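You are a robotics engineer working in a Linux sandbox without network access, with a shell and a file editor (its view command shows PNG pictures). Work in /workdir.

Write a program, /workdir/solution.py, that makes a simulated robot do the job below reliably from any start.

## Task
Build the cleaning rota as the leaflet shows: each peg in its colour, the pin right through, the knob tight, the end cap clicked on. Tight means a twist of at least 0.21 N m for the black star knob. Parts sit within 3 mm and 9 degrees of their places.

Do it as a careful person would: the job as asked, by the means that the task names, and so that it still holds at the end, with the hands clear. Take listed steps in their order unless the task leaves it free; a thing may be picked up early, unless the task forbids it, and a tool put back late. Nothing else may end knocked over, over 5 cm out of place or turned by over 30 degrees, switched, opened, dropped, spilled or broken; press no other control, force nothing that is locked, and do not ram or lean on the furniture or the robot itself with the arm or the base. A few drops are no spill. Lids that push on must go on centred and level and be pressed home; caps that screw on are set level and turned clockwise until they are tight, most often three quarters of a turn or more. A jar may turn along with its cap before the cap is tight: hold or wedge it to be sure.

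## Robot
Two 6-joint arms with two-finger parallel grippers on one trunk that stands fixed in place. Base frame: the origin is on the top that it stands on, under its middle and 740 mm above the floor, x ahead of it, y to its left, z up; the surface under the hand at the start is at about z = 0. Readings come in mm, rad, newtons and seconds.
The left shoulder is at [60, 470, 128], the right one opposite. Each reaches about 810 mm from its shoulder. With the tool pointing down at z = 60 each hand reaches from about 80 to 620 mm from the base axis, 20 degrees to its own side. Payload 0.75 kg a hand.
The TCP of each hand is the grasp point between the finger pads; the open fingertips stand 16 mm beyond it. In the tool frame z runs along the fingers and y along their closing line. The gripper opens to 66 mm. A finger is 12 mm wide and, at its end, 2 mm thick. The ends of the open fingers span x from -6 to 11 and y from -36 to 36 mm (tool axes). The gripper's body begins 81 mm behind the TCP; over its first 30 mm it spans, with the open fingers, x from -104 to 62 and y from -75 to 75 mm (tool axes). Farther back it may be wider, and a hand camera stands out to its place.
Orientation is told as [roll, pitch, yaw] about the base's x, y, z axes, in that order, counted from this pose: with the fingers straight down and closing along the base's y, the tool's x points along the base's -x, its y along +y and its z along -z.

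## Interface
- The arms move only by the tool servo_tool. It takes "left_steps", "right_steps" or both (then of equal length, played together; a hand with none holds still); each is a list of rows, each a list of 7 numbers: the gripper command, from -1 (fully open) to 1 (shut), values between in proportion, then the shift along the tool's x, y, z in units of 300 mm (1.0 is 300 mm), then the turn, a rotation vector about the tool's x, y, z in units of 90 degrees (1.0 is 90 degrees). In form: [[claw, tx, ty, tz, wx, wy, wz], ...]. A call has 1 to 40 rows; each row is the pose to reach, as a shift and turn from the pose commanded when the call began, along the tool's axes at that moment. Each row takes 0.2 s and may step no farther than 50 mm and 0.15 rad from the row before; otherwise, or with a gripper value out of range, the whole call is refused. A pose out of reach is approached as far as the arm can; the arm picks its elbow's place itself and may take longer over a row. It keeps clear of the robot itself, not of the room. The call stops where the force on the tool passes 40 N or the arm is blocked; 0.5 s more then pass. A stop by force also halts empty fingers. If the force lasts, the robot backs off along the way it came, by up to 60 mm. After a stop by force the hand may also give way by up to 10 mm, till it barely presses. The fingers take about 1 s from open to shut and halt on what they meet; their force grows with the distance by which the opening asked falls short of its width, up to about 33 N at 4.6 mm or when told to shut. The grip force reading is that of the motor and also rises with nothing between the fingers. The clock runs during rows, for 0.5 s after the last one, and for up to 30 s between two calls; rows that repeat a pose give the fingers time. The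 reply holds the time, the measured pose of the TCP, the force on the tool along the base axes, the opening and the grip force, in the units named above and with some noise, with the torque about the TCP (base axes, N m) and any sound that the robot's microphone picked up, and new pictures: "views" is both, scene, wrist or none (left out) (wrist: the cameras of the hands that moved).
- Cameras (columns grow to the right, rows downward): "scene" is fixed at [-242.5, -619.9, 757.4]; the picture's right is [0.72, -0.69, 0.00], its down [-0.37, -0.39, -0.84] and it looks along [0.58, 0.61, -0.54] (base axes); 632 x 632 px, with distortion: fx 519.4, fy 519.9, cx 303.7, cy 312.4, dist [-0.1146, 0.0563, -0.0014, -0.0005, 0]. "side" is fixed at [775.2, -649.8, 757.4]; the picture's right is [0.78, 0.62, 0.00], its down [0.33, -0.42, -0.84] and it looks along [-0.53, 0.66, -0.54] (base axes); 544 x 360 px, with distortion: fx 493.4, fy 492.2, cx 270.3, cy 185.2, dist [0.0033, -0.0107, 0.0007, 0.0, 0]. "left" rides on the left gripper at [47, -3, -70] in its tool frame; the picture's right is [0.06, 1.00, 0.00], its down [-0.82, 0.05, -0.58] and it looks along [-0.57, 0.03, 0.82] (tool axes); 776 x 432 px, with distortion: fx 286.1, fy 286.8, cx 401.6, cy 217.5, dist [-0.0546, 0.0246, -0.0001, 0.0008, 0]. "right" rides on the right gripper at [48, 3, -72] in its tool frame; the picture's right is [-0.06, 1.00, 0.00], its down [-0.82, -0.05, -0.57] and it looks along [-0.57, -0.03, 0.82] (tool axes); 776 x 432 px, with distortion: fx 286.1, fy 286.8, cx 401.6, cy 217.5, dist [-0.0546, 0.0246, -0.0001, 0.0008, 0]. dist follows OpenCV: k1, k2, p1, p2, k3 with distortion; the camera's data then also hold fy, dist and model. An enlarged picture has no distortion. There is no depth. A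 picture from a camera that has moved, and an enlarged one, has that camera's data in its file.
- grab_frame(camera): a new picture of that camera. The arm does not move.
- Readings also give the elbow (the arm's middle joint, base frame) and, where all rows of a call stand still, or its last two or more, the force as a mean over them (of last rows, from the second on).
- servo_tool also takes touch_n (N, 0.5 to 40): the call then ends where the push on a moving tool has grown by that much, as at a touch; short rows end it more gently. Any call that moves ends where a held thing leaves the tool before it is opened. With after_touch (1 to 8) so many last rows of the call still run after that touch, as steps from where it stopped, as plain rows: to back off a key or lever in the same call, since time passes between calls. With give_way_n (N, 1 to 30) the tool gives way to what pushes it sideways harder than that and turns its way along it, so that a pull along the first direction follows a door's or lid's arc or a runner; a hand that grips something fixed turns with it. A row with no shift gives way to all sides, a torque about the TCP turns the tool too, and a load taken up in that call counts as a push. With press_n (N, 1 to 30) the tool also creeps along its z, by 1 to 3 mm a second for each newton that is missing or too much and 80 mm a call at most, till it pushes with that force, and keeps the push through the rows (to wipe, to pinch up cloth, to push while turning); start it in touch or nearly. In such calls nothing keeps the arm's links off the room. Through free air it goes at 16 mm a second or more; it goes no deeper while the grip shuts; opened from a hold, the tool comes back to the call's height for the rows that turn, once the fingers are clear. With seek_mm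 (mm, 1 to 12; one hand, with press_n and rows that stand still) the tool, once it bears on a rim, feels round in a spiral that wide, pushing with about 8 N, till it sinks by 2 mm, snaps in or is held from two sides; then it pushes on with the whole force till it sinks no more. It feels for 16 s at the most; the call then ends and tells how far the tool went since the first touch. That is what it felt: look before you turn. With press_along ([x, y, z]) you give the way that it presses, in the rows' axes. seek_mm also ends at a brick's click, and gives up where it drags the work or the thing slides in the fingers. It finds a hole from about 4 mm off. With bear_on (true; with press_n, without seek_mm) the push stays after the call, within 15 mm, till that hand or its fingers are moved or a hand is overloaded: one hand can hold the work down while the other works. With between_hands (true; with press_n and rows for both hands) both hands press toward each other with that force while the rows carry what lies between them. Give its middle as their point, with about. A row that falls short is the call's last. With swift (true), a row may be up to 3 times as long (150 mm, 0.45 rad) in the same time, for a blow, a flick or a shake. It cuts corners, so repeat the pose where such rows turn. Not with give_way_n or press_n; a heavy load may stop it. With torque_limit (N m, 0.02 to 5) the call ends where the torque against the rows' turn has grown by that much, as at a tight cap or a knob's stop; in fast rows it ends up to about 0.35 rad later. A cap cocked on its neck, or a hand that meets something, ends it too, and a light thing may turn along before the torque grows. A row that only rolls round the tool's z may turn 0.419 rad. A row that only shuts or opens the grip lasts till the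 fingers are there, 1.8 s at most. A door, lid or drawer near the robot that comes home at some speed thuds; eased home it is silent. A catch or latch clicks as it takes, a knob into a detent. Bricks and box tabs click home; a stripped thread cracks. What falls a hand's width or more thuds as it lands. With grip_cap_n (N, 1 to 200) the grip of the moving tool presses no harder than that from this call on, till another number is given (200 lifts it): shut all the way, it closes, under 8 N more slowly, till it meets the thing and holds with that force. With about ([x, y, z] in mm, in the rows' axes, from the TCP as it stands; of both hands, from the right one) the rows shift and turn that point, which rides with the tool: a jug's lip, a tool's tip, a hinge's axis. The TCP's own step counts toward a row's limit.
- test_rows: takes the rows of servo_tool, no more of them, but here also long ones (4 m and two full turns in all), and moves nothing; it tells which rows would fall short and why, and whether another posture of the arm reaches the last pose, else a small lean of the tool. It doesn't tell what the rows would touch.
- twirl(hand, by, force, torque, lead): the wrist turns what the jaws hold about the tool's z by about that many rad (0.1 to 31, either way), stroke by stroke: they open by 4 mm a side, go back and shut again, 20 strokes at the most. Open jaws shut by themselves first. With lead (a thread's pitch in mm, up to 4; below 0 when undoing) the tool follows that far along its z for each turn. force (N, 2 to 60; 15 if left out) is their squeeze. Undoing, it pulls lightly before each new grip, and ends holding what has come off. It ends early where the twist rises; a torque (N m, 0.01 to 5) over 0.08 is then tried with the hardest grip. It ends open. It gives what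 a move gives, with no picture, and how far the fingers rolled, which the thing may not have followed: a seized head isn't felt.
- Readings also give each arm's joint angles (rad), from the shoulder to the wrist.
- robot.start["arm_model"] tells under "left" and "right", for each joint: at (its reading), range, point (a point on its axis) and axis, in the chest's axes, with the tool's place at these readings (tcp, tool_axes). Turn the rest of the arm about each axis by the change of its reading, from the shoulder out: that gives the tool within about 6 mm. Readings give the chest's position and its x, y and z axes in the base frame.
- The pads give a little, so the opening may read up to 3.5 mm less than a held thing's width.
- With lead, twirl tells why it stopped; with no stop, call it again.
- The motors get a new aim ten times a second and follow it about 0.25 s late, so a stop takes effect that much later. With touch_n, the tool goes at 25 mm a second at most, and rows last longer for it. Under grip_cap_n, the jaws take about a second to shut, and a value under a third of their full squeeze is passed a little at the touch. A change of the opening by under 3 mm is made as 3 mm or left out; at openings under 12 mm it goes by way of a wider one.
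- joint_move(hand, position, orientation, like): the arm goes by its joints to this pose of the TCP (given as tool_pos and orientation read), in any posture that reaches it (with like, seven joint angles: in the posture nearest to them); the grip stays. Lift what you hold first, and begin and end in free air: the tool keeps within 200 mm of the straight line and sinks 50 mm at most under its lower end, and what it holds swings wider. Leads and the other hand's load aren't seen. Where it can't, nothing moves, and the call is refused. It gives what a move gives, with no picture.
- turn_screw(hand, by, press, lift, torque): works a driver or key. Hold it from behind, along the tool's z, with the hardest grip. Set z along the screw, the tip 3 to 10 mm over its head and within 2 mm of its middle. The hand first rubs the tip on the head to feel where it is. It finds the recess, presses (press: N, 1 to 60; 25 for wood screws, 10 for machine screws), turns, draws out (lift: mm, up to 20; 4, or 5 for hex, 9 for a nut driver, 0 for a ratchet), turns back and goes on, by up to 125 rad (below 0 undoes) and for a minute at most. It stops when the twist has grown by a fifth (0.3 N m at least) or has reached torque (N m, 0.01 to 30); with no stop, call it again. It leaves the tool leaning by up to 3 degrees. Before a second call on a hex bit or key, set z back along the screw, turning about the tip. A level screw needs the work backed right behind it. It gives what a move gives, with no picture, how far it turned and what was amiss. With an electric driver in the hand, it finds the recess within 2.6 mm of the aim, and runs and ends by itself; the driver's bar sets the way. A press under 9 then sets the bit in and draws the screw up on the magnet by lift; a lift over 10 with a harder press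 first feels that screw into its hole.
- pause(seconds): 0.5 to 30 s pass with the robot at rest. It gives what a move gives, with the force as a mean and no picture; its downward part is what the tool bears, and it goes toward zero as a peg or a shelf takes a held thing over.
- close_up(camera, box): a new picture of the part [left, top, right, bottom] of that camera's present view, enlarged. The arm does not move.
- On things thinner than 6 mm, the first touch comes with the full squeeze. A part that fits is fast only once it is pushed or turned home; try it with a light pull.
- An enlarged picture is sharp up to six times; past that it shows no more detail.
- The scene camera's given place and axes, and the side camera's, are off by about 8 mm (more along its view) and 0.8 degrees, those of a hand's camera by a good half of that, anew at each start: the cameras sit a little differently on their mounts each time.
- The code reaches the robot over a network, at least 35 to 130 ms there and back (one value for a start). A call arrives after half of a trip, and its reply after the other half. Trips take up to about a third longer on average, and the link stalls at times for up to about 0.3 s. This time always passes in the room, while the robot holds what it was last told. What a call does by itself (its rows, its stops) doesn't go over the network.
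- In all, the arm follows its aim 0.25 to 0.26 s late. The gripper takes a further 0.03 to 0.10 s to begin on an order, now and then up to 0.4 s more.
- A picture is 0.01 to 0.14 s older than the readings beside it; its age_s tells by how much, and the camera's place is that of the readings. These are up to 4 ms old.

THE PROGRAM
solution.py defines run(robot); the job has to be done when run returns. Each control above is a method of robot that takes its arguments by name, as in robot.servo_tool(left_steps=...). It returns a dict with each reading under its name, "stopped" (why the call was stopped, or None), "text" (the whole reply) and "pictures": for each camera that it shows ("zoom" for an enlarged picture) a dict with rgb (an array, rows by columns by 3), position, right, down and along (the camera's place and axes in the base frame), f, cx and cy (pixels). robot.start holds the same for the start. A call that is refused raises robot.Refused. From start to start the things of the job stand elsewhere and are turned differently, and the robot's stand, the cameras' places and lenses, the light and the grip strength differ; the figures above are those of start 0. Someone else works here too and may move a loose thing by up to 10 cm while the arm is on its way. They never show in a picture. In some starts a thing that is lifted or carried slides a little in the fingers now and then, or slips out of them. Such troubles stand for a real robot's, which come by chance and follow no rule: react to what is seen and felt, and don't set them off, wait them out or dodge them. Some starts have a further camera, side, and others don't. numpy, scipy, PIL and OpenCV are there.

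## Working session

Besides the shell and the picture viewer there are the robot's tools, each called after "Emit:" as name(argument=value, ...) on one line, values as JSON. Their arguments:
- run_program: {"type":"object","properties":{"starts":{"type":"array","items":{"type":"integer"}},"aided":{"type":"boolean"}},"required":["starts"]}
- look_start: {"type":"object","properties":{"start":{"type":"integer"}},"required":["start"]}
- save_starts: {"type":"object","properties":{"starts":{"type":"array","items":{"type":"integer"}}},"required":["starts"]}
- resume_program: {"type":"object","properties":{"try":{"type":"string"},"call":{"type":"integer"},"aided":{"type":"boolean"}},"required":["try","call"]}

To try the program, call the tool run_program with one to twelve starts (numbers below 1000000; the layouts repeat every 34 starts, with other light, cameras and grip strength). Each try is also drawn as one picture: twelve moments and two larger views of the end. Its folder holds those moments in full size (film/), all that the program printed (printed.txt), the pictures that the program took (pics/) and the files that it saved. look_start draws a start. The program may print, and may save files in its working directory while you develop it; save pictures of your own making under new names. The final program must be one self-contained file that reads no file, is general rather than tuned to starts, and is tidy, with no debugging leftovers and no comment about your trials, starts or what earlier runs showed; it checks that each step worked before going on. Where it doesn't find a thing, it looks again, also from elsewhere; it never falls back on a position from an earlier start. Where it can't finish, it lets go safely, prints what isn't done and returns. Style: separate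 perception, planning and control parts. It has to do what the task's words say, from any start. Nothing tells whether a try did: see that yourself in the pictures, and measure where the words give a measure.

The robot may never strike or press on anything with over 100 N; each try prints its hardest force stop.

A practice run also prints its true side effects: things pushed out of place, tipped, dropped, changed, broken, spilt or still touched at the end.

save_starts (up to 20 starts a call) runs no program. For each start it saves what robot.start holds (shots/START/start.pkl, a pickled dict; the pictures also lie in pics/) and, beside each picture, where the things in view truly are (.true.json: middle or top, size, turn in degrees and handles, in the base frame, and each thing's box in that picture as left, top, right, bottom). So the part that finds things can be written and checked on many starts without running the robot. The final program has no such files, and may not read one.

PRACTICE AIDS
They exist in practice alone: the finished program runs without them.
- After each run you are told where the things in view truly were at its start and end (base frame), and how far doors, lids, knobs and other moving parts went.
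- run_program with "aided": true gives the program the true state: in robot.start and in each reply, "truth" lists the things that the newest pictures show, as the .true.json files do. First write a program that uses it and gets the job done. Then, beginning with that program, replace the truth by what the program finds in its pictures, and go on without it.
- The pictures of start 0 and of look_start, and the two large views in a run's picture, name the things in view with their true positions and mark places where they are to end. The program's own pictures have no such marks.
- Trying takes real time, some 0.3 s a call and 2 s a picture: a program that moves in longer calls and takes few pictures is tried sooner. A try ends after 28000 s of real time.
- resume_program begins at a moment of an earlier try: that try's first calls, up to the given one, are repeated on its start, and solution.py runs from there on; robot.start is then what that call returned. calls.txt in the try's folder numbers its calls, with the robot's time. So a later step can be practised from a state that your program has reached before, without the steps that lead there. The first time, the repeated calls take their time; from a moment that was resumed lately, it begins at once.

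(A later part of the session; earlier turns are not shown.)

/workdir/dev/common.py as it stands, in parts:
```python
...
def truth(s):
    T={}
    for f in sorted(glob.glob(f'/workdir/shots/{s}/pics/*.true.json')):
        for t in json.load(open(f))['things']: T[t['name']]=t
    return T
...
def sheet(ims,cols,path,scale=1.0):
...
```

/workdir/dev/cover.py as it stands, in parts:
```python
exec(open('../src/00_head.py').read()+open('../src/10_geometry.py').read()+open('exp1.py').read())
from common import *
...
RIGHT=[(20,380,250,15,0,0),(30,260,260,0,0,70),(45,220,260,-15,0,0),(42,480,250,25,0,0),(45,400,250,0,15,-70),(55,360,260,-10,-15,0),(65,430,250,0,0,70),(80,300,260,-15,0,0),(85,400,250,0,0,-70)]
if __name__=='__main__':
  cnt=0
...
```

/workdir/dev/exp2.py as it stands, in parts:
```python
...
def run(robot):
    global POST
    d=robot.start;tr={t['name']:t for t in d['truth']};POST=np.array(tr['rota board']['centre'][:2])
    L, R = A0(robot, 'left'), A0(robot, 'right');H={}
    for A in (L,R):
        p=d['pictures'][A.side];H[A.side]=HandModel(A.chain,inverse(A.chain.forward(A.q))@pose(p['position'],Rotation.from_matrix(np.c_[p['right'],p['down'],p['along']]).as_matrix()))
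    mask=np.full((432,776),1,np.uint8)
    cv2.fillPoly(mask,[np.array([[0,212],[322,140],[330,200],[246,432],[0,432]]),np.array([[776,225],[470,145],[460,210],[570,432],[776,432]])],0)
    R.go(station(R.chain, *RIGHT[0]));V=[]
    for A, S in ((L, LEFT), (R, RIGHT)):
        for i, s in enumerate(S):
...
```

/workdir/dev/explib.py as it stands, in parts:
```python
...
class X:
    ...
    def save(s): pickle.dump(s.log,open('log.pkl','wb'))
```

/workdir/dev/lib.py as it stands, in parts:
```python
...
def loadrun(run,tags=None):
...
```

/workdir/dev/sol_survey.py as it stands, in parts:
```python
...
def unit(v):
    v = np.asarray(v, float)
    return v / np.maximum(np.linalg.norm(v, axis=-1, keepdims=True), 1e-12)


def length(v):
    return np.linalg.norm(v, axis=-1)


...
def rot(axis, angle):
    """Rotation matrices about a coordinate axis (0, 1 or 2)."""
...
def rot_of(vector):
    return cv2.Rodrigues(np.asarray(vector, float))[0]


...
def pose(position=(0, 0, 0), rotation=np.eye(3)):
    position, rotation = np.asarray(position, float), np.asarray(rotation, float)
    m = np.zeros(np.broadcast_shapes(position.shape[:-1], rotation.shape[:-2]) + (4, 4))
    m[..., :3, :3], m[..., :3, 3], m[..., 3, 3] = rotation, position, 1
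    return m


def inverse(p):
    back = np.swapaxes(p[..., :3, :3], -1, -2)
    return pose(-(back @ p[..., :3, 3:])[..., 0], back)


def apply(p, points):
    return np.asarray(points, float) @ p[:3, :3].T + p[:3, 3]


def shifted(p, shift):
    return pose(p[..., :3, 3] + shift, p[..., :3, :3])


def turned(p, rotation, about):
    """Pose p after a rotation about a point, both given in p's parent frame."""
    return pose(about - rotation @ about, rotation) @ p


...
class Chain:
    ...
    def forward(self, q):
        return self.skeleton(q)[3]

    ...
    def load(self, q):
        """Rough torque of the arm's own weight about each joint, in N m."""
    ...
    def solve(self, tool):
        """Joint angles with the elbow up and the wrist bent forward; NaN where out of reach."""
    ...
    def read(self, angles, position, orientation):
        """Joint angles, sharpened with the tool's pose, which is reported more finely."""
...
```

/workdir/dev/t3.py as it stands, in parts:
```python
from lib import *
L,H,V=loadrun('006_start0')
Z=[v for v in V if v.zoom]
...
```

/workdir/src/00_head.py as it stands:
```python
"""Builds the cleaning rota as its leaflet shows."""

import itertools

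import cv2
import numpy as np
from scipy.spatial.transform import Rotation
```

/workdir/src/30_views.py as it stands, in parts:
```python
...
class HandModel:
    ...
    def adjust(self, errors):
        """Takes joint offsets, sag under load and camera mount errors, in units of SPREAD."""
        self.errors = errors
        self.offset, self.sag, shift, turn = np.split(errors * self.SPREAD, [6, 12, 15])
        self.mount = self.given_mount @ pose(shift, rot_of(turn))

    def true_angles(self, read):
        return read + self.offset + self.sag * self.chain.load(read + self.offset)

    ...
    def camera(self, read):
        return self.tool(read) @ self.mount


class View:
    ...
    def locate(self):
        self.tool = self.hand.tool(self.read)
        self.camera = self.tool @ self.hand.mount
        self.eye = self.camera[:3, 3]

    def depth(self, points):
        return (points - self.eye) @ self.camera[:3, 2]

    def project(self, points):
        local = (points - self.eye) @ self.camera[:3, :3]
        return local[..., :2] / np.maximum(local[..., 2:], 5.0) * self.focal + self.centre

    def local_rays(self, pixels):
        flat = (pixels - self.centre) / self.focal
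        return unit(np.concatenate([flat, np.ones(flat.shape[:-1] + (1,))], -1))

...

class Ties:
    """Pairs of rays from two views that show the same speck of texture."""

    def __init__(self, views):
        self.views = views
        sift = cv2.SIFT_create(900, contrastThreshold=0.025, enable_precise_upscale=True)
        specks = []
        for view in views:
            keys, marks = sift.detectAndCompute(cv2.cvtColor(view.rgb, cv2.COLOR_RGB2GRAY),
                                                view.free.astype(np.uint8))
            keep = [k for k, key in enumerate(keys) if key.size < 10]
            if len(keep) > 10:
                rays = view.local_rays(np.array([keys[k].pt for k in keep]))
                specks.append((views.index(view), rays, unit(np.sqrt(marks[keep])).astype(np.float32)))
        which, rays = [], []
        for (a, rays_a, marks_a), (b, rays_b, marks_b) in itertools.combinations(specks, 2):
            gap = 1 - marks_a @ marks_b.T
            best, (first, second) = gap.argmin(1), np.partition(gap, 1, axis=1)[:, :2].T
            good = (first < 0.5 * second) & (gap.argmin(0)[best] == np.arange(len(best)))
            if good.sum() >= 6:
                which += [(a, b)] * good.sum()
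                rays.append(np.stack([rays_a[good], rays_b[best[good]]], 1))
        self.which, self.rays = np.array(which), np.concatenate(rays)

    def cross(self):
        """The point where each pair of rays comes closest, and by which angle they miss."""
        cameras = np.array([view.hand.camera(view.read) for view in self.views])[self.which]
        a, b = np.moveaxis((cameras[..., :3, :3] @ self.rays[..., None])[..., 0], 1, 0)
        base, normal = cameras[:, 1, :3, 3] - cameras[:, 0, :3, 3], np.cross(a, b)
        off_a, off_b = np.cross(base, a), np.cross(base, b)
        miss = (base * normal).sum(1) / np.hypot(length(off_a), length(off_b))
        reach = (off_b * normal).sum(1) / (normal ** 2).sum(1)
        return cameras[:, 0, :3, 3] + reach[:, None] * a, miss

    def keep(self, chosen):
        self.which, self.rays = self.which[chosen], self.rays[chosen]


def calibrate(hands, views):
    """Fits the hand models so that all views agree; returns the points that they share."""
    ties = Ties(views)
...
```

View /tmp/a.png

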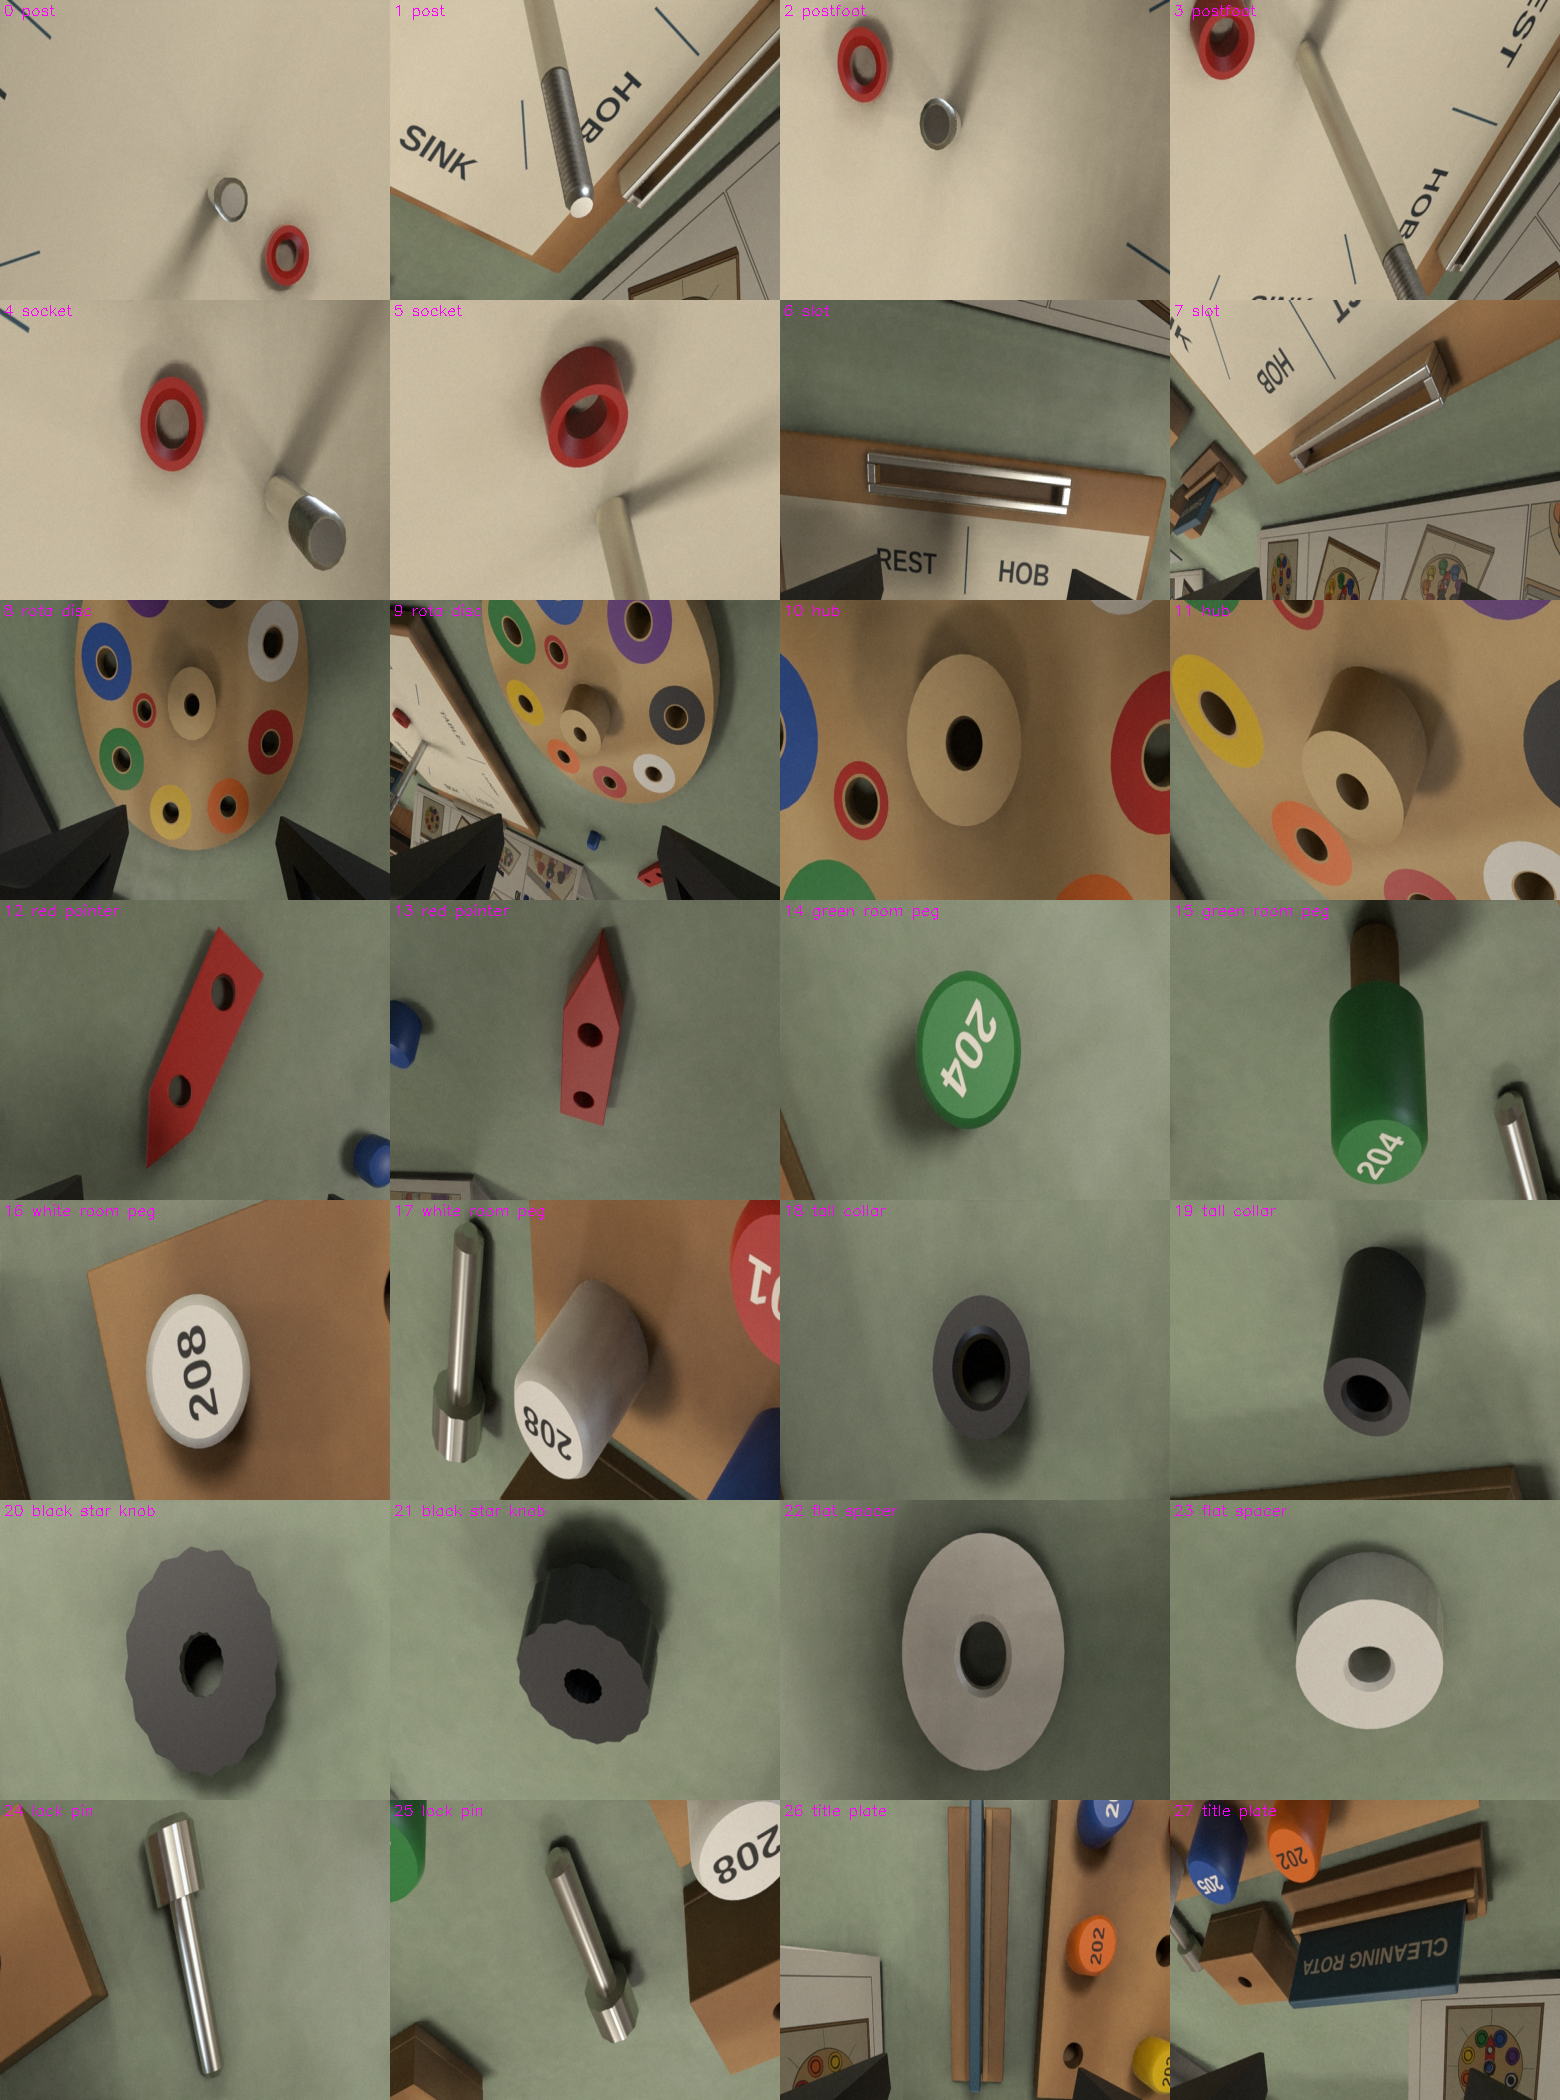

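```bash
cd /workdir/dev && cat > meas.py <<'EOF'
from lib import *
mask=np.full((432,776),1,np.uint8)
cv2.fillPoly(mask,[np.array([[0,212],[322,140],[330,200],[246,432],[0,432]]),np.array([[776,225],[470,145],[460,210],[570,432],[776,432]])],0)
def get(run):
    L,H,V=loadrun(run);f=f'cal_{run}.npy'
    if not os.path.exists(f):
        W=[v for v in V if not v.zoom and v.tag not in('fingers','own')]
        for v in W: v.free=mask
        T=calibrate(list(H.values()),W);P,m=T.cross();np.save(f,[h.errors for h in H.values()])
        b=truth(int(run.split('start')[1])%34)['rota board'];Q=(P-b['centre'])@rot(2,np.radians(b['yaw']));ok=(abs(Q[:,:2])<105).all(1)&(abs(P[:,2]-18)<6)
        A=np.c_[P[ok,:2]-b['centre'][:2],np.ones(ok.sum())];z=P[ok,2];w=np.ones(len(z))
        for k in range(9): c=np.linalg.lstsq(A*w[:,None],z*w,rcond=None)[0];w=1/np.sqrt(0.1+(A@c-z)**2)
        print(len(P),'%.2f'%(np.median(abs(m))*286),'board',ok.sum(),c*[1e3,1e3,1],np.median(P[abs(P[:,2])<3,2]))
        for h in H.values(): print('   ',np.degrees(h.offset),np.degrees(h.sag),(h.errors*h.SPREAD)[12:15],h.errors[15:]*.5)
    for h,e in zip(H.values(),np.load(f)): h.adjust(e)
    for v in V: v.locate()
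    return L,H,V
def rect(v,O,ex,ey,xr,yr,s,step=5,gamma=0.7):
    x=np.arange(xr[0],xr[1],1/s);y=np.arange(yr[1],yr[0],-1/s)
    P=np.array(O,float)+x[None,:,None]*np.array(ex)+y[:,None,None]*np.array(ey)
    uv=v.project(P).astype(np.float32);im=(255*(cv2.remap(v.rgb,uv[...,0],uv[...,1],cv2.INTER_CUBIC)/255)**gamma).astype(np.uint8);g=im.copy()
    for a in range(int(np.ceil(xr[0]/step))*step,int(xr[1]),step):
        c=int(round((a-xr[0])*s));cv2.line(g,(c,0),(c,9999),(0,255,255));cv2.putText(im,str(a),(c,10),0,0.35,(255,0,255))
    for a in range(int(np.ceil(yr[0]/step))*step,int(yr[1]),step):
        c=int(round((yr[1]-a)*s));cv2.line(g,(0,c),(9999,c),(0,255,255));cv2.putText(im,str(a),(0,c),0,0.35,(255,0,255))
    return cv2.addWeighted(im,.75,g,.25,0)
if __name__=='__main__':
    get('006_start4')
    L,H,V=get('006_start0')
    F=[v for v in V if v.tag=='fingers']
    ims=[]
    for k,ax in ((0,0),(1,1),(2,1)):
        T=F[4*k].tool;ims.append(rect(F[4*k+2],T[:3,3]+(T[:3,1]*-36 if k==0 else 0),T[:3,ax],T[:3,2],(-115,115),(-150,30),2.3,10,0.45))
    for k,ax in ((0,0),(1,1),(2,1)):
        T=F[4*k].tool;ims.append(rect(F[4*k+3],T[:3,3]+(T[:3,1]*-36 if k==0 else 0),T[:3,ax],T[:3,2],(-55,55),(-50,25),4.8,5,0.45))
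    sheet(ims,3,'/tmp/a.png')
EOF
python3 meas.py
```

```text
8597 0.15 board 1480 [ 7.11 -2.91 23.18] 0.4461748878913028
    [-0.88 -0.26 -0.41  3.76  1.09  3.37] [ 0.   -0.01  0.   -0.07 -0.07  0.12] [ 1.53  4.35 -5.67] [-0.41  0.4   0.51]
    [ 1.66  0.72 -0.57 -3.09 -1.85 -0.82] [ 0.   -0.04 -0.09 -0.37 -0.05 -0.01] [2.02 1.42 5.2 ] [ 0.04  0.07 -0.05]
7790 0.14 board 2106 [-1.21 -0.31 18.4 ] 0.5099722026864697
    [ 0.2   0.02  0.11  0.49  0.61 -0.19] [ 0.    0.    0.   -0.03 -0.04 -0.01] [  0.71  -1.72 -12.43] [0.22 0.22 0.13]
    [-0.34 -0.05 -0.13  1.74 -0.54  1.61] [ 0.    0.    0.03 -0.05  0.03  0.  ] [ 0.57  0.94 -1.63] [-0.31 -0.18 -0.01]
```

View /tmp/a.png

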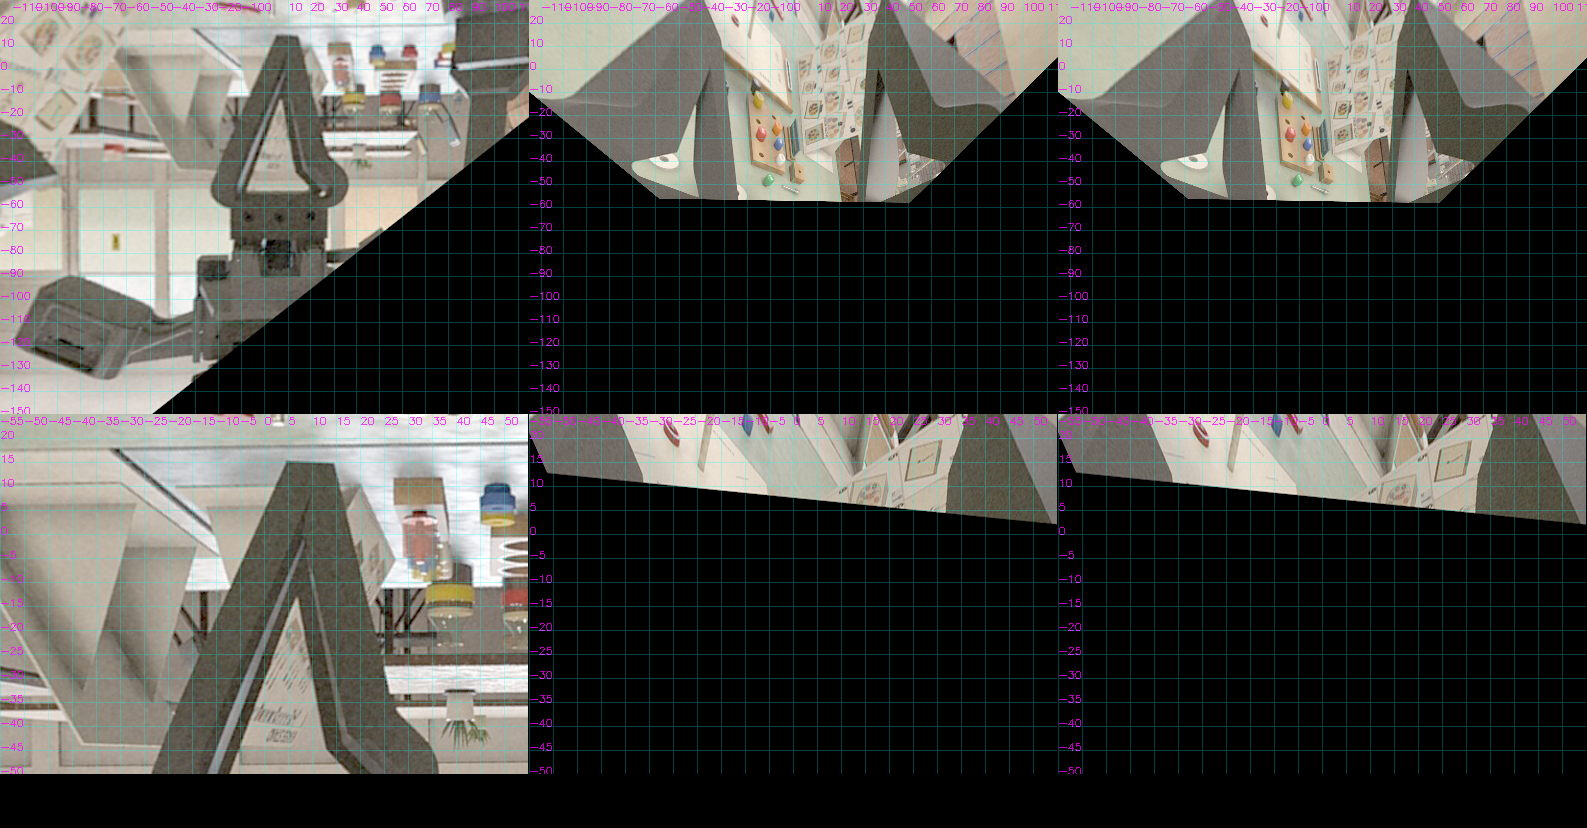

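```bash
cd /workdir/dev && cat > t4.py <<'EOF'
from meas import *
L,H,V=get('006_start0')
F=[v for v in V if v.tag=='fingers'][1:]
ims=[]
for k,ax in ((0,0),(1,1),(2,1)):
    T=F[4*k].tool;ims.append(rect(F[4*k+2],T[:3,3]+(T[:3,1]*-36 if k==0 else 0),T[:3,ax],T[:3,2],(-115,115),(-150,30),2.3,10,0.45))
for k,ax in ((0,0),(1,1),(2,1)):
    T=F[4*k].tool;ims.append(rect(F[4*k+3],T[:3,3]+(T[:3,1]*-36 if k==0 else 0),T[:3,ax],T[:3,2],(-55,55),(-50,25),4.8,5,0.45));print(F[4*k].opening,apply(inverse(T),F[4*k+3].eye))
sheet(ims,3,'/tmp/a.png')
L,H,V=get('006_start4')
W=[v for v in V if not v.zoom and v.tag not in('fingers','own')]
for v in W: v.free=mask
T=Ties(W);P,m=T.cross()
print([(v.tag[:4],int((T.which==i).any(1).sum()),round(float(np.median(abs(m[(T.which==i).any(1)])))*286,2)) for i,v in enumerate(W)])
EOF
python3 t4.py
```

```text
66.1 [  -4.02 -272.56  -48.01]
66.1 [271.87  -6.4  -47.95]
16.7 [272.07  -6.25 -48.04]
[('surv', 1217, 0.22), ('surv', 305, 0.36), ('surv', 518, 0.91), ('surv', 822, 0.25), ('surv', 1282, 0.23), ('surv', 890, 0.21), ('surv', 752, 0.47), ('surv', 609, 0.81), ('surv', 306, 1.56), ('surv', 375, 5.12), ('surv', 333, 0.83), ('surv', 122, 6.15), ('surv', 76, 0.28), ('surv', 120, 14.84), ('surv', 58, 0.43), ('surv', 64, 7.33), ('surv', 153, 20.81), ('surv', 380, 0.51), ('surv', 718, 0.35), ('surv', 347, 3.67), ('surv', 1066, 0.2), ('surv', 323, 1.8), ('surv', 103, 2.35), ('surv', 1176, 0.19), ('cal', 397, 1.05), ('cal', 373, 19.45), ('cal', 498, 0.96), ('cal', 598, 0.31), ('cal', 674, 0.65), ('cal', 503, 2.47), ('cal', 393, 5.44), ('post', 533, 0.3), ('post', 1220, 0.22), ('post', 1233, 0.3), ('post', 1131, 0.23), ('sock', 1218, 0.25), ('sock', 933, 0.25), ('slot', 464, 1.41), ('slot', 722, 0.25), ('rota', 286, 0.61), ('rota', 666, 0.18), ('hub', 35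, 1.64), ('hub', 631, 0.15), ('red ', 285, 11.43), ('blac', 563, 0.35), ('blac', 905, 0.23), ('purp', 516, 0.43), ('purp', 460, 0.33), ('tall', 49, 0.34), ('blac', 136, 0.69), ('flat', 188, 38.65), ('flat', 96, 0.42), ('lock', 256, 2.17), ('titl', 755, 0.36)]
```

View /tmp/a.png

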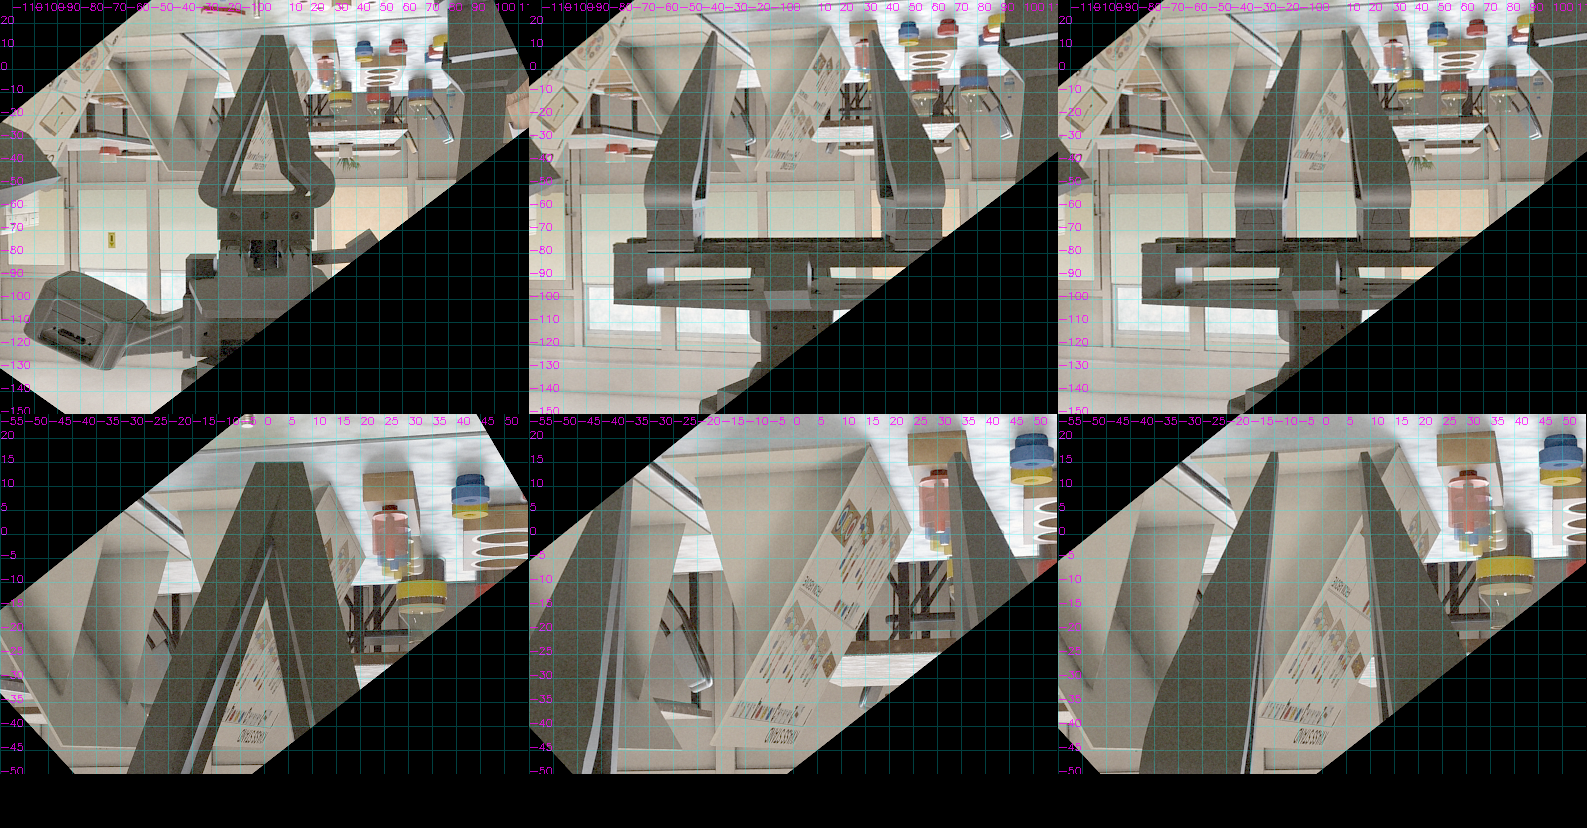

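```bash
cd /workdir
python3 - <<'EOF'
s=open('src/30_views.py').read()
s=s[:s.index('class Ties')]+'''class Ties:
    """Pairs of rays from two views that show the same speck of texture."""

    def __init__(self, views):
        self.views = views
        specks = [(k, *view.specks) for k, view in enumerate(views) if len(view.specks[0]) > 10]
        found = []
        for (a, rays_a, sizes_a, marks_a), (b, rays_b, sizes_b, marks_b) in itertools.combinations(specks, 2):
            if 30 < length(views[a].eye - views[b].eye) < 600:
                gap = 1 - marks_a @ marks_b.T
                best, (first, second) = gap.argmin(1), np.partition(gap, 1, axis=1)[:, :2].T
                good = (first < 0.55 * second) & (gap.argmin(0)[best] == np.arange(len(best)))
                found.append((np.tile([a, b], (good.sum(), 1)),
                              np.stack([rays_a[good], rays_b[best[good]]], 1),
                              sizes_a[good] / sizes_b[best[good]]))
        self.which, self.rays, self.growth = map(np.concatenate, zip(*found))

    def cameras(self):
        return np.array([view.hand.camera(view.read) for view in self.views])

    def cross(self, cameras):
        """Where each pair of rays meets, by which angle they miss, how well they fix the
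        point's height (rad per mm) and whether the point is believable."""
        eyes = cameras[self.which, :3, 3]
        a, b = np.einsum("nkij,nkj->kni", cameras[self.which, :3, :3], self.rays)
        base, normal = eyes[:, 1] - eyes[:, 0], np.cross(a, b)
        off_a, off_b = np.cross(base, a), np.cross(base, b)
        miss = (base * normal).sum(1) / np.hypot(length(off_a), length(off_b))
        far_a, far_b = ((off * normal).sum(1) / (normal ** 2).sum(1) for off in (off_b, off_a))
        points = (eyes.sum(1) + far_a[:, None] * a + far_b[:, None] * b) / 2
        sound = ((np.minimum(far_a, far_b) > 100) & (np.maximum(far_a, far_b) < 900) & (points[:, 2] > -80)
                 & (abs(np.log(abs(self.growth * far_a / far_b))) < 0.55))
        return points, miss, length(normal) / np.hypot(far_a, far_b), sound


def calibrate(hands, views, board=None):
    """Fits the hand models so that all views agree with each other and with the height of the
    board's sheet. Returns the points that the views share."""
    ties, nudge = Ties(views), 1e-3

    def cross(errors):
        for hand, share in zip(hands, np.split(errors, len(hands))):
            hand.adjust(share)
        return ties.cross(ties.cameras())

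    errors = np.concatenate([hand.errors for hand in hands])
    for scale in np.geomspace(0.05 if board is None else 0.004, 0.001, 7):
        points, miss, grip, sound = cross(errors)
        level = sound & (abs(points[:, 2] - BOARD_TOP) < 8) & (board is not None)
        if board is not None:
            level &= (abs(apply(inverse(board), points)[:, :2]) < 105).all(1)
        tries = [cross(errors + step) for step in nudge * np.eye(len(errors) + 1)[:, 1:]]
        tries = np.array([np.r_[t[1][sound], (grip * (t[0][:, 2] - BOARD_TOP))[level]] for t in tries])
        slopes, change = (tries[1:] - tries[0]) / nudge, 0 * errors
        for _ in range(12):
            weighted = slopes * 0.2 * scale ** 2 / (scale ** 2 + (tries[0] + change @ slopes) ** 2) ** 2
            change = -np.linalg.solve(weighted @ slopes.T + np.eye(len(errors)), weighted @ tries[0] + errors)
        errors = errors + change
    points, miss, grip, sound = cross(errors)
    for view in views:
        view.locate()
    return points[sound & (abs(miss) < 0.0015) & (grip > 3e-4)]
'''
s=s.replace('''    def depth(self, points):''','''    @functools.cached_property
    def specks(self):
        """Rays, sizes and descriptors of the small marks in the picture."""
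        sift = cv2.SIFT_create(900, contrastThreshold=0.025, enable_precise_upscale=True)
        keys, marks = sift.detectAndCompute(cv2.cvtColor(self.rgb, cv2.COLOR_RGB2GRAY),
                                            self.free.astype(np.uint8))
        spots = np.array([(*key.pt, key.size) for key in keys]).reshape(-1, 3)
        small = spots[:, 2] < 10
        rays = self.local_rays(spots[small, :2])
        return rays, spots[small, 2] * rays[:, 2] ** 1.5, unit(np.sqrt(marks[small])) if keys else None

    def depth(self, points):''')
open('src/30_views.py','w').write(s)
s=open('src/00_head.py').read().replace('import itertools','import functools\nimport itertools');open('src/00_head.py','w').write(s)
open('src/20_parts.py','w').write('BOARD_TOP = 18.3\n')
EOF
cat > dev/t2.py <<'EOF'
from meas import *
def tips(V):
    g=np.percentile([v.rgb.mean(2) for v in V],75,axis=0).astype(np.float32);v=V[0];out=[]
    for sy in (-1,1):
        x,z=np.mgrid[-14:20:0.1,-5:26:0.1];uv=v.project(apply(v.tool,np.dstack([x,0*x+sy*33.8,z]))).astype(np.float32)
        im=cv2.remap(g,uv[...,0],uv[...,1],cv2.INTER_LINEAR);m=im<(np.percentile(im,3)+np.percentile(im,97))/2
        out+=[z[m&(abs(x-2)<2)].max(),x[m&(abs(z-6)<.2)].max()]
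    return np.array(out)
R=[]
for run in [f'005_start{s}' for s in (0,1,2,3,4,5,8,16,17,19,26,27)]+['006_start0','006_start4']:
    s=int(run.split('start')[1]);L,H,V=loadrun(run);V=[v for v in V if not v.zoom and v.tag not in('finger','fingers','own')]
    for v in V: v.free=mask
    tr=truth(s);b=tr['rota board'];B=pose([*b['centre'][:2],0],rot(2,np.radians(b['yaw'])))
    t=time.time();calibrate(list(H.values()),V);P=calibrate(list(H.values()),V,B);np.save(f'cal_{run}.npy',[h.errors for h in H.values()])
    Q=apply(inverse(B),P);ok=(abs(Q[:,:2])<105).all(1)&(abs(P[:,2]-18)<6)
    A=np.c_[P[ok,:2]-b['centre'][:2],np.ones(ok.sum())];z=P[ok,2];w=np.ones(len(z))
    for k in range(9): c=np.linalg.lstsq(A*w[:,None],z*w,rcond=None)[0];w=1/np.sqrt(0.1+(A@c-z)**2)
    tp=[tips([v for v in V if v.side==h]) for h in H];R.append(np.ravel(tp))
    print(s,'%.1fs'%(time.time()-t),len(P),ok.sum(),c*[1e3,1e3,1],'%.2f'%np.median(P[abs(P[:,2])<3,2]),*tp,np.degrees(H['left'].sag[1:5]))
print(np.mean(R,0),np.std(R,0))
EOF
cd dev; python3 t2.py
```

```text
0 4.6s 1257 189 [-2.68 -0.66 18.28] 0.88 [19.2 11.8 17.1 11.9] [19.7 11.1 16.5 11.7] [ 0.01  0.04 -0.07 -0.12]
1 4.1s 1320 127 [ 1.51 -3.55 18.4 ] 0.26 [19.2 12.8 18.8 12.4] [19.  10.7 17.3 11.3] [-0.03 -0.03  0.1  -0.02]
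2 3.8s 1266 132 [-5.98 -1.12 18.44] 1.63 [19.5 11.9 17.1 11.7] [16.6 11.6 16.3 12.2] [ 0.01 -0.02  0.08  0.  ]
3 4.1s 952 109 [-1.44 -2.02 18.18] 2.47 [18.6 12.1 18.  11.3] [18.  11.7 16.5 11.7] [-0.02  0.02  0.13 -0.09]
4 4.2s 1712 214 [ 3.54 -0.51 18.02] 1.14 [20.5 12.1 19.9 12.2] [19.1 11.1 16.5 12.3] [-0.01 -0.11  0.15  0.1 ]
5 3.8s 1307 178 [-2.4   1.21 18.32] 2.01 [17.9 11.6 18.1 11.6] [17.6 11.5 17.8 11.8] [ 0.01  0.01 -0.01 -0.04]
8 3.9s 990 116 [ 0.4  -3.49 18.33] 1.77 [18.4 12.4 18.9 11.8] [18.8 11.2 17.1 11.6] [-0.   -0.04  0.02 -0.03]
16 4.2s 1335 235 [-1.26  0.83 18.38] -0.16 [18.2 11.8 17.4 11.5] [20.5 11.6 17.  11.9] [-0.03  0.01 -0.05 -0.03]
17 3.8s 1089 91 [ 4.63 -1.76 18.24] 0.52 [21.4 12.1 20.2 11.5] [19.9 11.6 16.8 12.4] [0.   0.06 0.13 0.31]
19 4.0s 1415 198 [ 0.99  1.72 18.31] 0.64 [18.5 12.3 17.3 11.7] [19.6 11.1 19.1 11.3] [-0.   -0.07 -0.01 -0.03]
26 4.1s 1618 253 [-0.31 -2.55 18.44] 1.84 [20.  11.8 19.1 11.5] [18.2 12.2 18.9 11.8] [-0.01  0.09  0.13  0.06]
27 4.0s 1354 104 [-0.37  0.28 18.33] 1.80 [19.5 11.9 19.  12. ] [18.2 11.5 17.9 12.2] [-0.    0.04  0.14 -0.02]
0 15.7s 6600 2244 [-1.09 -0.27 18.3 ] 1.38 [18.7 12.2 18.1 12.2] [18.6 11.5 17.7 11.9] [-0.    0.   -0.03 -0.05]
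4 13.6s 6672 2183 [ 4.41  1.09 18.27] 1.50 [19.8 11.9 19.7 11.8] [20.4 11.6 16.9 12.9] [-0.02  0.06  0.23  0.07]
[19.24 12.05 18.48 11.79 18.87 11.43 17.31 11.93] [0.93 0.3  1.01 0.31 1.06 0.35 0.85 0.42]
```

```bash
cd /workdir/dev && cat > t5.py <<'EOF'
from meas import *
groups=dict(base=[5,5,5,.01,.01],links=[3,3],gain=[.01]*6,quad=[.01]*6,focal=[.01,.01,.01,.01],hyst=[.003]*6,lag=[.3]*6)
for run in ['006_start0','006_start4']:
    s=int(run.split('start')[1]);L,H,V=loadrun(run);V=[v for v in V if not v.zoom and v.side=='left' and v.tag not in('finger','fingers','own')]
    for v in V: v.free=mask
    h=H['left'];e0=np.load(f'cal_{run}.npy')[0];h.adjust(e0);T=Ties(V);P,m,g,snd=T.cross(T.cameras());k=snd&(abs(m)<0.006);T.which,T.rays,T.growth=T.which[k],T.rays[k],T.growth[k];P=P[k]
    b=truth(s)['rota board'];B=pose([*b['centre'][:2],0],rot(2,np.radians(b['yaw'])));lev=(abs(apply(inverse(B),P)[:,:2])<105).all(1)&(abs(P[:,2]-18)<4)
    Q=np.array([v.read for v in V]);ch=h.chain;u0,f0=ch.upper,ch.fore;rays0=T.rays.copy()
    cmd=ch.forward(ch.read(*[L[0][2]['left_'+k] for k in('joint angles','tool_pos','orientation')]));C={}
    for n,(name,kw,r,tag) in enumerate(L):
        if 'left_steps' in kw: a=np.array(kw['left_steps'][-1]);cmd=cmd@pose(a[1:4]*300,rot_of(a[4:]*np.pi/2))
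        C[n]=ch.solve(cmd)
    lag=np.array([C[v.call] for v in V])-Q
    for use in [[]]+[[k] for k in groups]+[list(groups)]:
        def res(x,full=False):
            h.adjust(x[:18]);X={k:np.zeros(len(v)) for k,v in groups.items()};i=18
            for k in use: X[k]=x[i:i+len(groups[k])]*groups[k];i+=len(groups[k])
            ch.upper,ch.fore=u0+X['links'][0],f0+X['links'][1];d=Q-Q.mean(0)
            Cm=ch.forward(h.true_angles(Q)+d*X['gain']+d*d*X['quad']+np.sign(lag)*X['hyst']+lag*X['lag'])@h.mount
            Cm=shifted(turned(Cm,rot_of([*X['base'][3:],0]),ch.shoulder*[1,1,0]),X['base'][:3])
            n=rays0[...,:2]/rays0[...,2:];n=n*(1+X['focal'][0]+X['focal'][1]*(n*n).sum(-1,keepdims=True))+X['focal'][2:];T.rays=unit(np.concatenate([n,1+0*n[...,:1]],-1))
            P,m,g,_=T.cross(Cm)
            if full: return {k:X[k]*np.where(np.array(groups[k])<1,1e3,1) for k in use},np.median(P[abs(P[:,2])<3,2]).round(2)
            r=np.r_[m,(g*(P[:,2]-18.3))[lev]]/7e-4
            return np.r_[r/np.sqrt(1+r*r/4),x]
        x=np.r_[e0,np.zeros(sum(len(groups[k]) for k in use))]
        for it in range(8):
            r=res(x);J=np.array([(res(x+d)-r)/1e-3 for d in np.eye(len(x))*1e-3]);x=x-np.linalg.solve(J@J.T,J@r)
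        print(s,use,len(r),'%.0f'%(res(x)**2).sum(),*res(x,True))
EOF
python3 t5.py
```

```text
0 [] 10640 11616 {} 0.46
0 ['base'] 10645 11547 {'base': array([ 0.  , -0.  , -0.14,  0.53, -1.18])} 0.61
0 ['links'] 10642 11617 {'links': array([0.33, 0.35])} 0.52
0 ['gain'] 10646 11589 {'gain': array([-0.02,  0.37, -0.19,  0.3 , -0.62, -0.  ])} 0.59
0 ['quad'] 10646 11488 {'quad': array([ 0.07, -0.03,  0.05,  0.16,  0.04, -0.19])} 0.36
0 ['focal'] 10644 11415 {'focal': array([ 0.13, -0.12,  1.2 ,  1.84])} 0.48
0 ['hyst'] 10646 11448 {'hyst': array([ 0.02,  0.19, -0.03,  0.01,  0.08, -0.02])} 0.65
0 ['lag'] 10646 11404 {'lag': array([20.57, 15.3 ,  6.71, 20.87, 22.28, 21.21])} 0.96
0 ['base', 'links', 'gain', 'quad', 'focal', 'hyst', 'lag'] 10675 10582 {'base': array([-0.  ,  0.  ,  4.67,  0.05, -1.61]), 'links': array([10.87, 10.71]), 'gain': array([-0.49,  0.79, -0.61,  0.41, -1.33, -0.05]), 'quad': array([ 0.  , -1.09,  0.17,  0.08,  0.02, -0.06]), 'focal': array([-0.96, -0.38,  1.19,  2.03]), 'hyst': array([ 0.11,  0.15, -0.03, -0.08, -0.01, -0.23]), 'lag': array([22.76,  3.82,  5.17, 23.85, 34.45, 27.37])} 0.79
4 [] 9044 11354 {} 1.05
4 ['base'] 9049 10064 {'base': array([ 0.  , -0.  , -0.63,  4.39,  8.26])} 0.73
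4 ['links'] 9046 11091 {'links': array([5.64, 5.25])} 0.94
4 ['gain'] 9050 11300 {'gain': array([-0.22,  2.97,  1.47, -0.58,  1.17,  0.05])} 0.81
4 ['quad'] 9050 11240 {'quad': array([ 0.41, -0.89,  0.04,  0.42, -0.15, -0.01])} 1.2
4 ['focal'] 9048 11034 {'focal': array([-2.86, -1.21,  0.87,  0.1 ])} 1.22
4 ['hyst'] 9050 10936 {'hyst': array([ 0.12, -0.23,  0.05,  0.32,  0.03, -0.27])} 1.28
4 ['lag'] 9050 11026 {'lag': array([ 46.79, -19.97,  10.31,  74.27,  15.55,  13.58])} 1.42
4 ['base', 'links', 'gain', 'quad', 'focal', 'hyst', 'lag'] 9079 9609 {'base': array([0.  , 0.  , 0.92, 4.02, 7.75]), 'links': array([2.43, 2.57]), 'gain': array([-0.07,  2.34,  2.98,  0.46,  2.79,  0.09]), 'quad': array([ 0.29,  0.51, -0.22,  0.18,  0.22, -0.11]), 'focal': array([ 0.31, -0.37,  0.82,  0.47]), 'hyst': array([ 0.15, -0.27, -0.02,  0.06,  0.03, -0.2 ]), 'lag': array([-40.14,  -7.87,   7.32,  17.25, -65.07,  23.07])} 1.06
```

```bash
cd /workdir/dev && cat > t6.py <<'EOF'
from meas import *
for run in ['006_start0','006_start4']:
    L,H,V=get(run);print(L[5][2]['chest axes'],L[5][2]['chest position'],V[0].centre,V[0].focal, L[0][2]['arm_model']['left']['axis'][:3])
    out=[]
    for a,z in zip(V,V[1:]):
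        if z.zoom and not a.zoom and a.tag not in('fingers',):
            p=L[z.call][2]['pictures']['zoom'];p0=L[a.call][2]['pictures']['left']
            k=z.focal[0]/a.focal[0]
            u,w=np.meshgrid(np.arange(776.),np.arange(436.));uv=((np.dstack([u,w])-z.centre)/z.focal*a.focal+a.centre).astype(np.float32)
            A=cv2.remap(a.rgb.mean(2).astype(np.float32),uv[...,0],uv[...,1],cv2.INTER_LANCZOS4);B=cv2.GaussianBlur(z.rgb.mean(2).astype(np.float32),(0,0),k*0.7)
            try:
                c,M=cv2.findTransformECC(A,B,np.eye(2,3,dtype=np.float32),cv2.MOTION_TRANSLATION);out.append([k,*M[:,2],c,A.mean(),B.mean(),np.degrees(length(p['along']-p0['along']))])
            except cv2.error: pass
    out=np.array(out);print(out[np.argsort(out[:,0])][::3])
    print(L[z.call][1],z.centre,z.focal)
EOF
python3 t6.py
```

```text
[[1.0, 0.0, 0.0], [0.0, 1.0, 0.0], [0.0, 0.0, 1.0]] [0.1, -0.1, 127.9] [401.6 217.5] [286.1 286.8] [[0.0, 0.0, -1.0], [0.2061, 0.9785, 0.0], [0.0, 0.0, 0.0]]
[[  1.72   0.33   0.1    0.91 108.58  80.9    0.  ]
 [  2.14   0.76   0.71   0.86 105.69  99.4    0.01]
 [  2.75   0.42   0.5    0.99 117.94  93.24   0.  ]
 [  2.94   0.75   0.74   1.   175.03 139.59   0.  ]
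 [  2.94   0.76   0.46   1.   131.04 107.26   0.  ]
 [  4.11   1.52   1.41   0.99 108.35  90.69   0.  ]
 [  4.41   1.58   1.16   0.99 137.84 111.54   0.01]
 [  5.3    1.8    1.68   0.99 134.86 107.7    0.01]
 [  5.89   1.67   1.22   1.   139.69 122.05   0.  ]
 [  5.89   1.94   0.91   0.99 206.85 164.14   0.  ]
 [  5.9    0.2   -0.89   0.98 127.33 105.     0.01]]
{'camera': 'left', 'box': [270, 120, 530, 264]} [393.4 294.2] [840.7 840.7]
[[1.0, 0.0, 0.0], [0.0, 1.0, 0.0], [0.0, 0.0, 1.0]] [0.1, -0.1, 127.9] [401.6 217.5] [286.1 286.8] [[0.0, 0.0, -1.0], [0.8184, 0.5746, 0.0], [0.0, 0.0, 0.0]]
[[  1.69   0.22   0.16   0.93  99.54  77.97   0.01]
 [  2.31   0.07   2.49   0.92  97.45  72.44   0.04]
 [  2.94   0.64   0.74   1.   152.79 120.45   0.01]
 [  2.94   0.75   0.55   1.    91.26  63.71   0.  ]
 [  4.04   1.56   1.28   0.97 170.63 141.52   0.  ]
 [  4.51   1.3    1.67   0.99 172.69 131.28   0.01]
 [  5.37   2.04   0.84   0.99  88.11  78.83   0.  ]
 [  5.87   1.55   1.47   0.98 181.37 140.96   0.01]
 [  5.9    1.43   1.07   0.99 114.46  79.84   0.  ]
 [  5.91   1.26   1.64   0.99 157.51 100.87   0.01]]
{'camera': 'left', 'box': [270, 120, 530, 264]} [393.4 294.2] [840.7 840.7]
```

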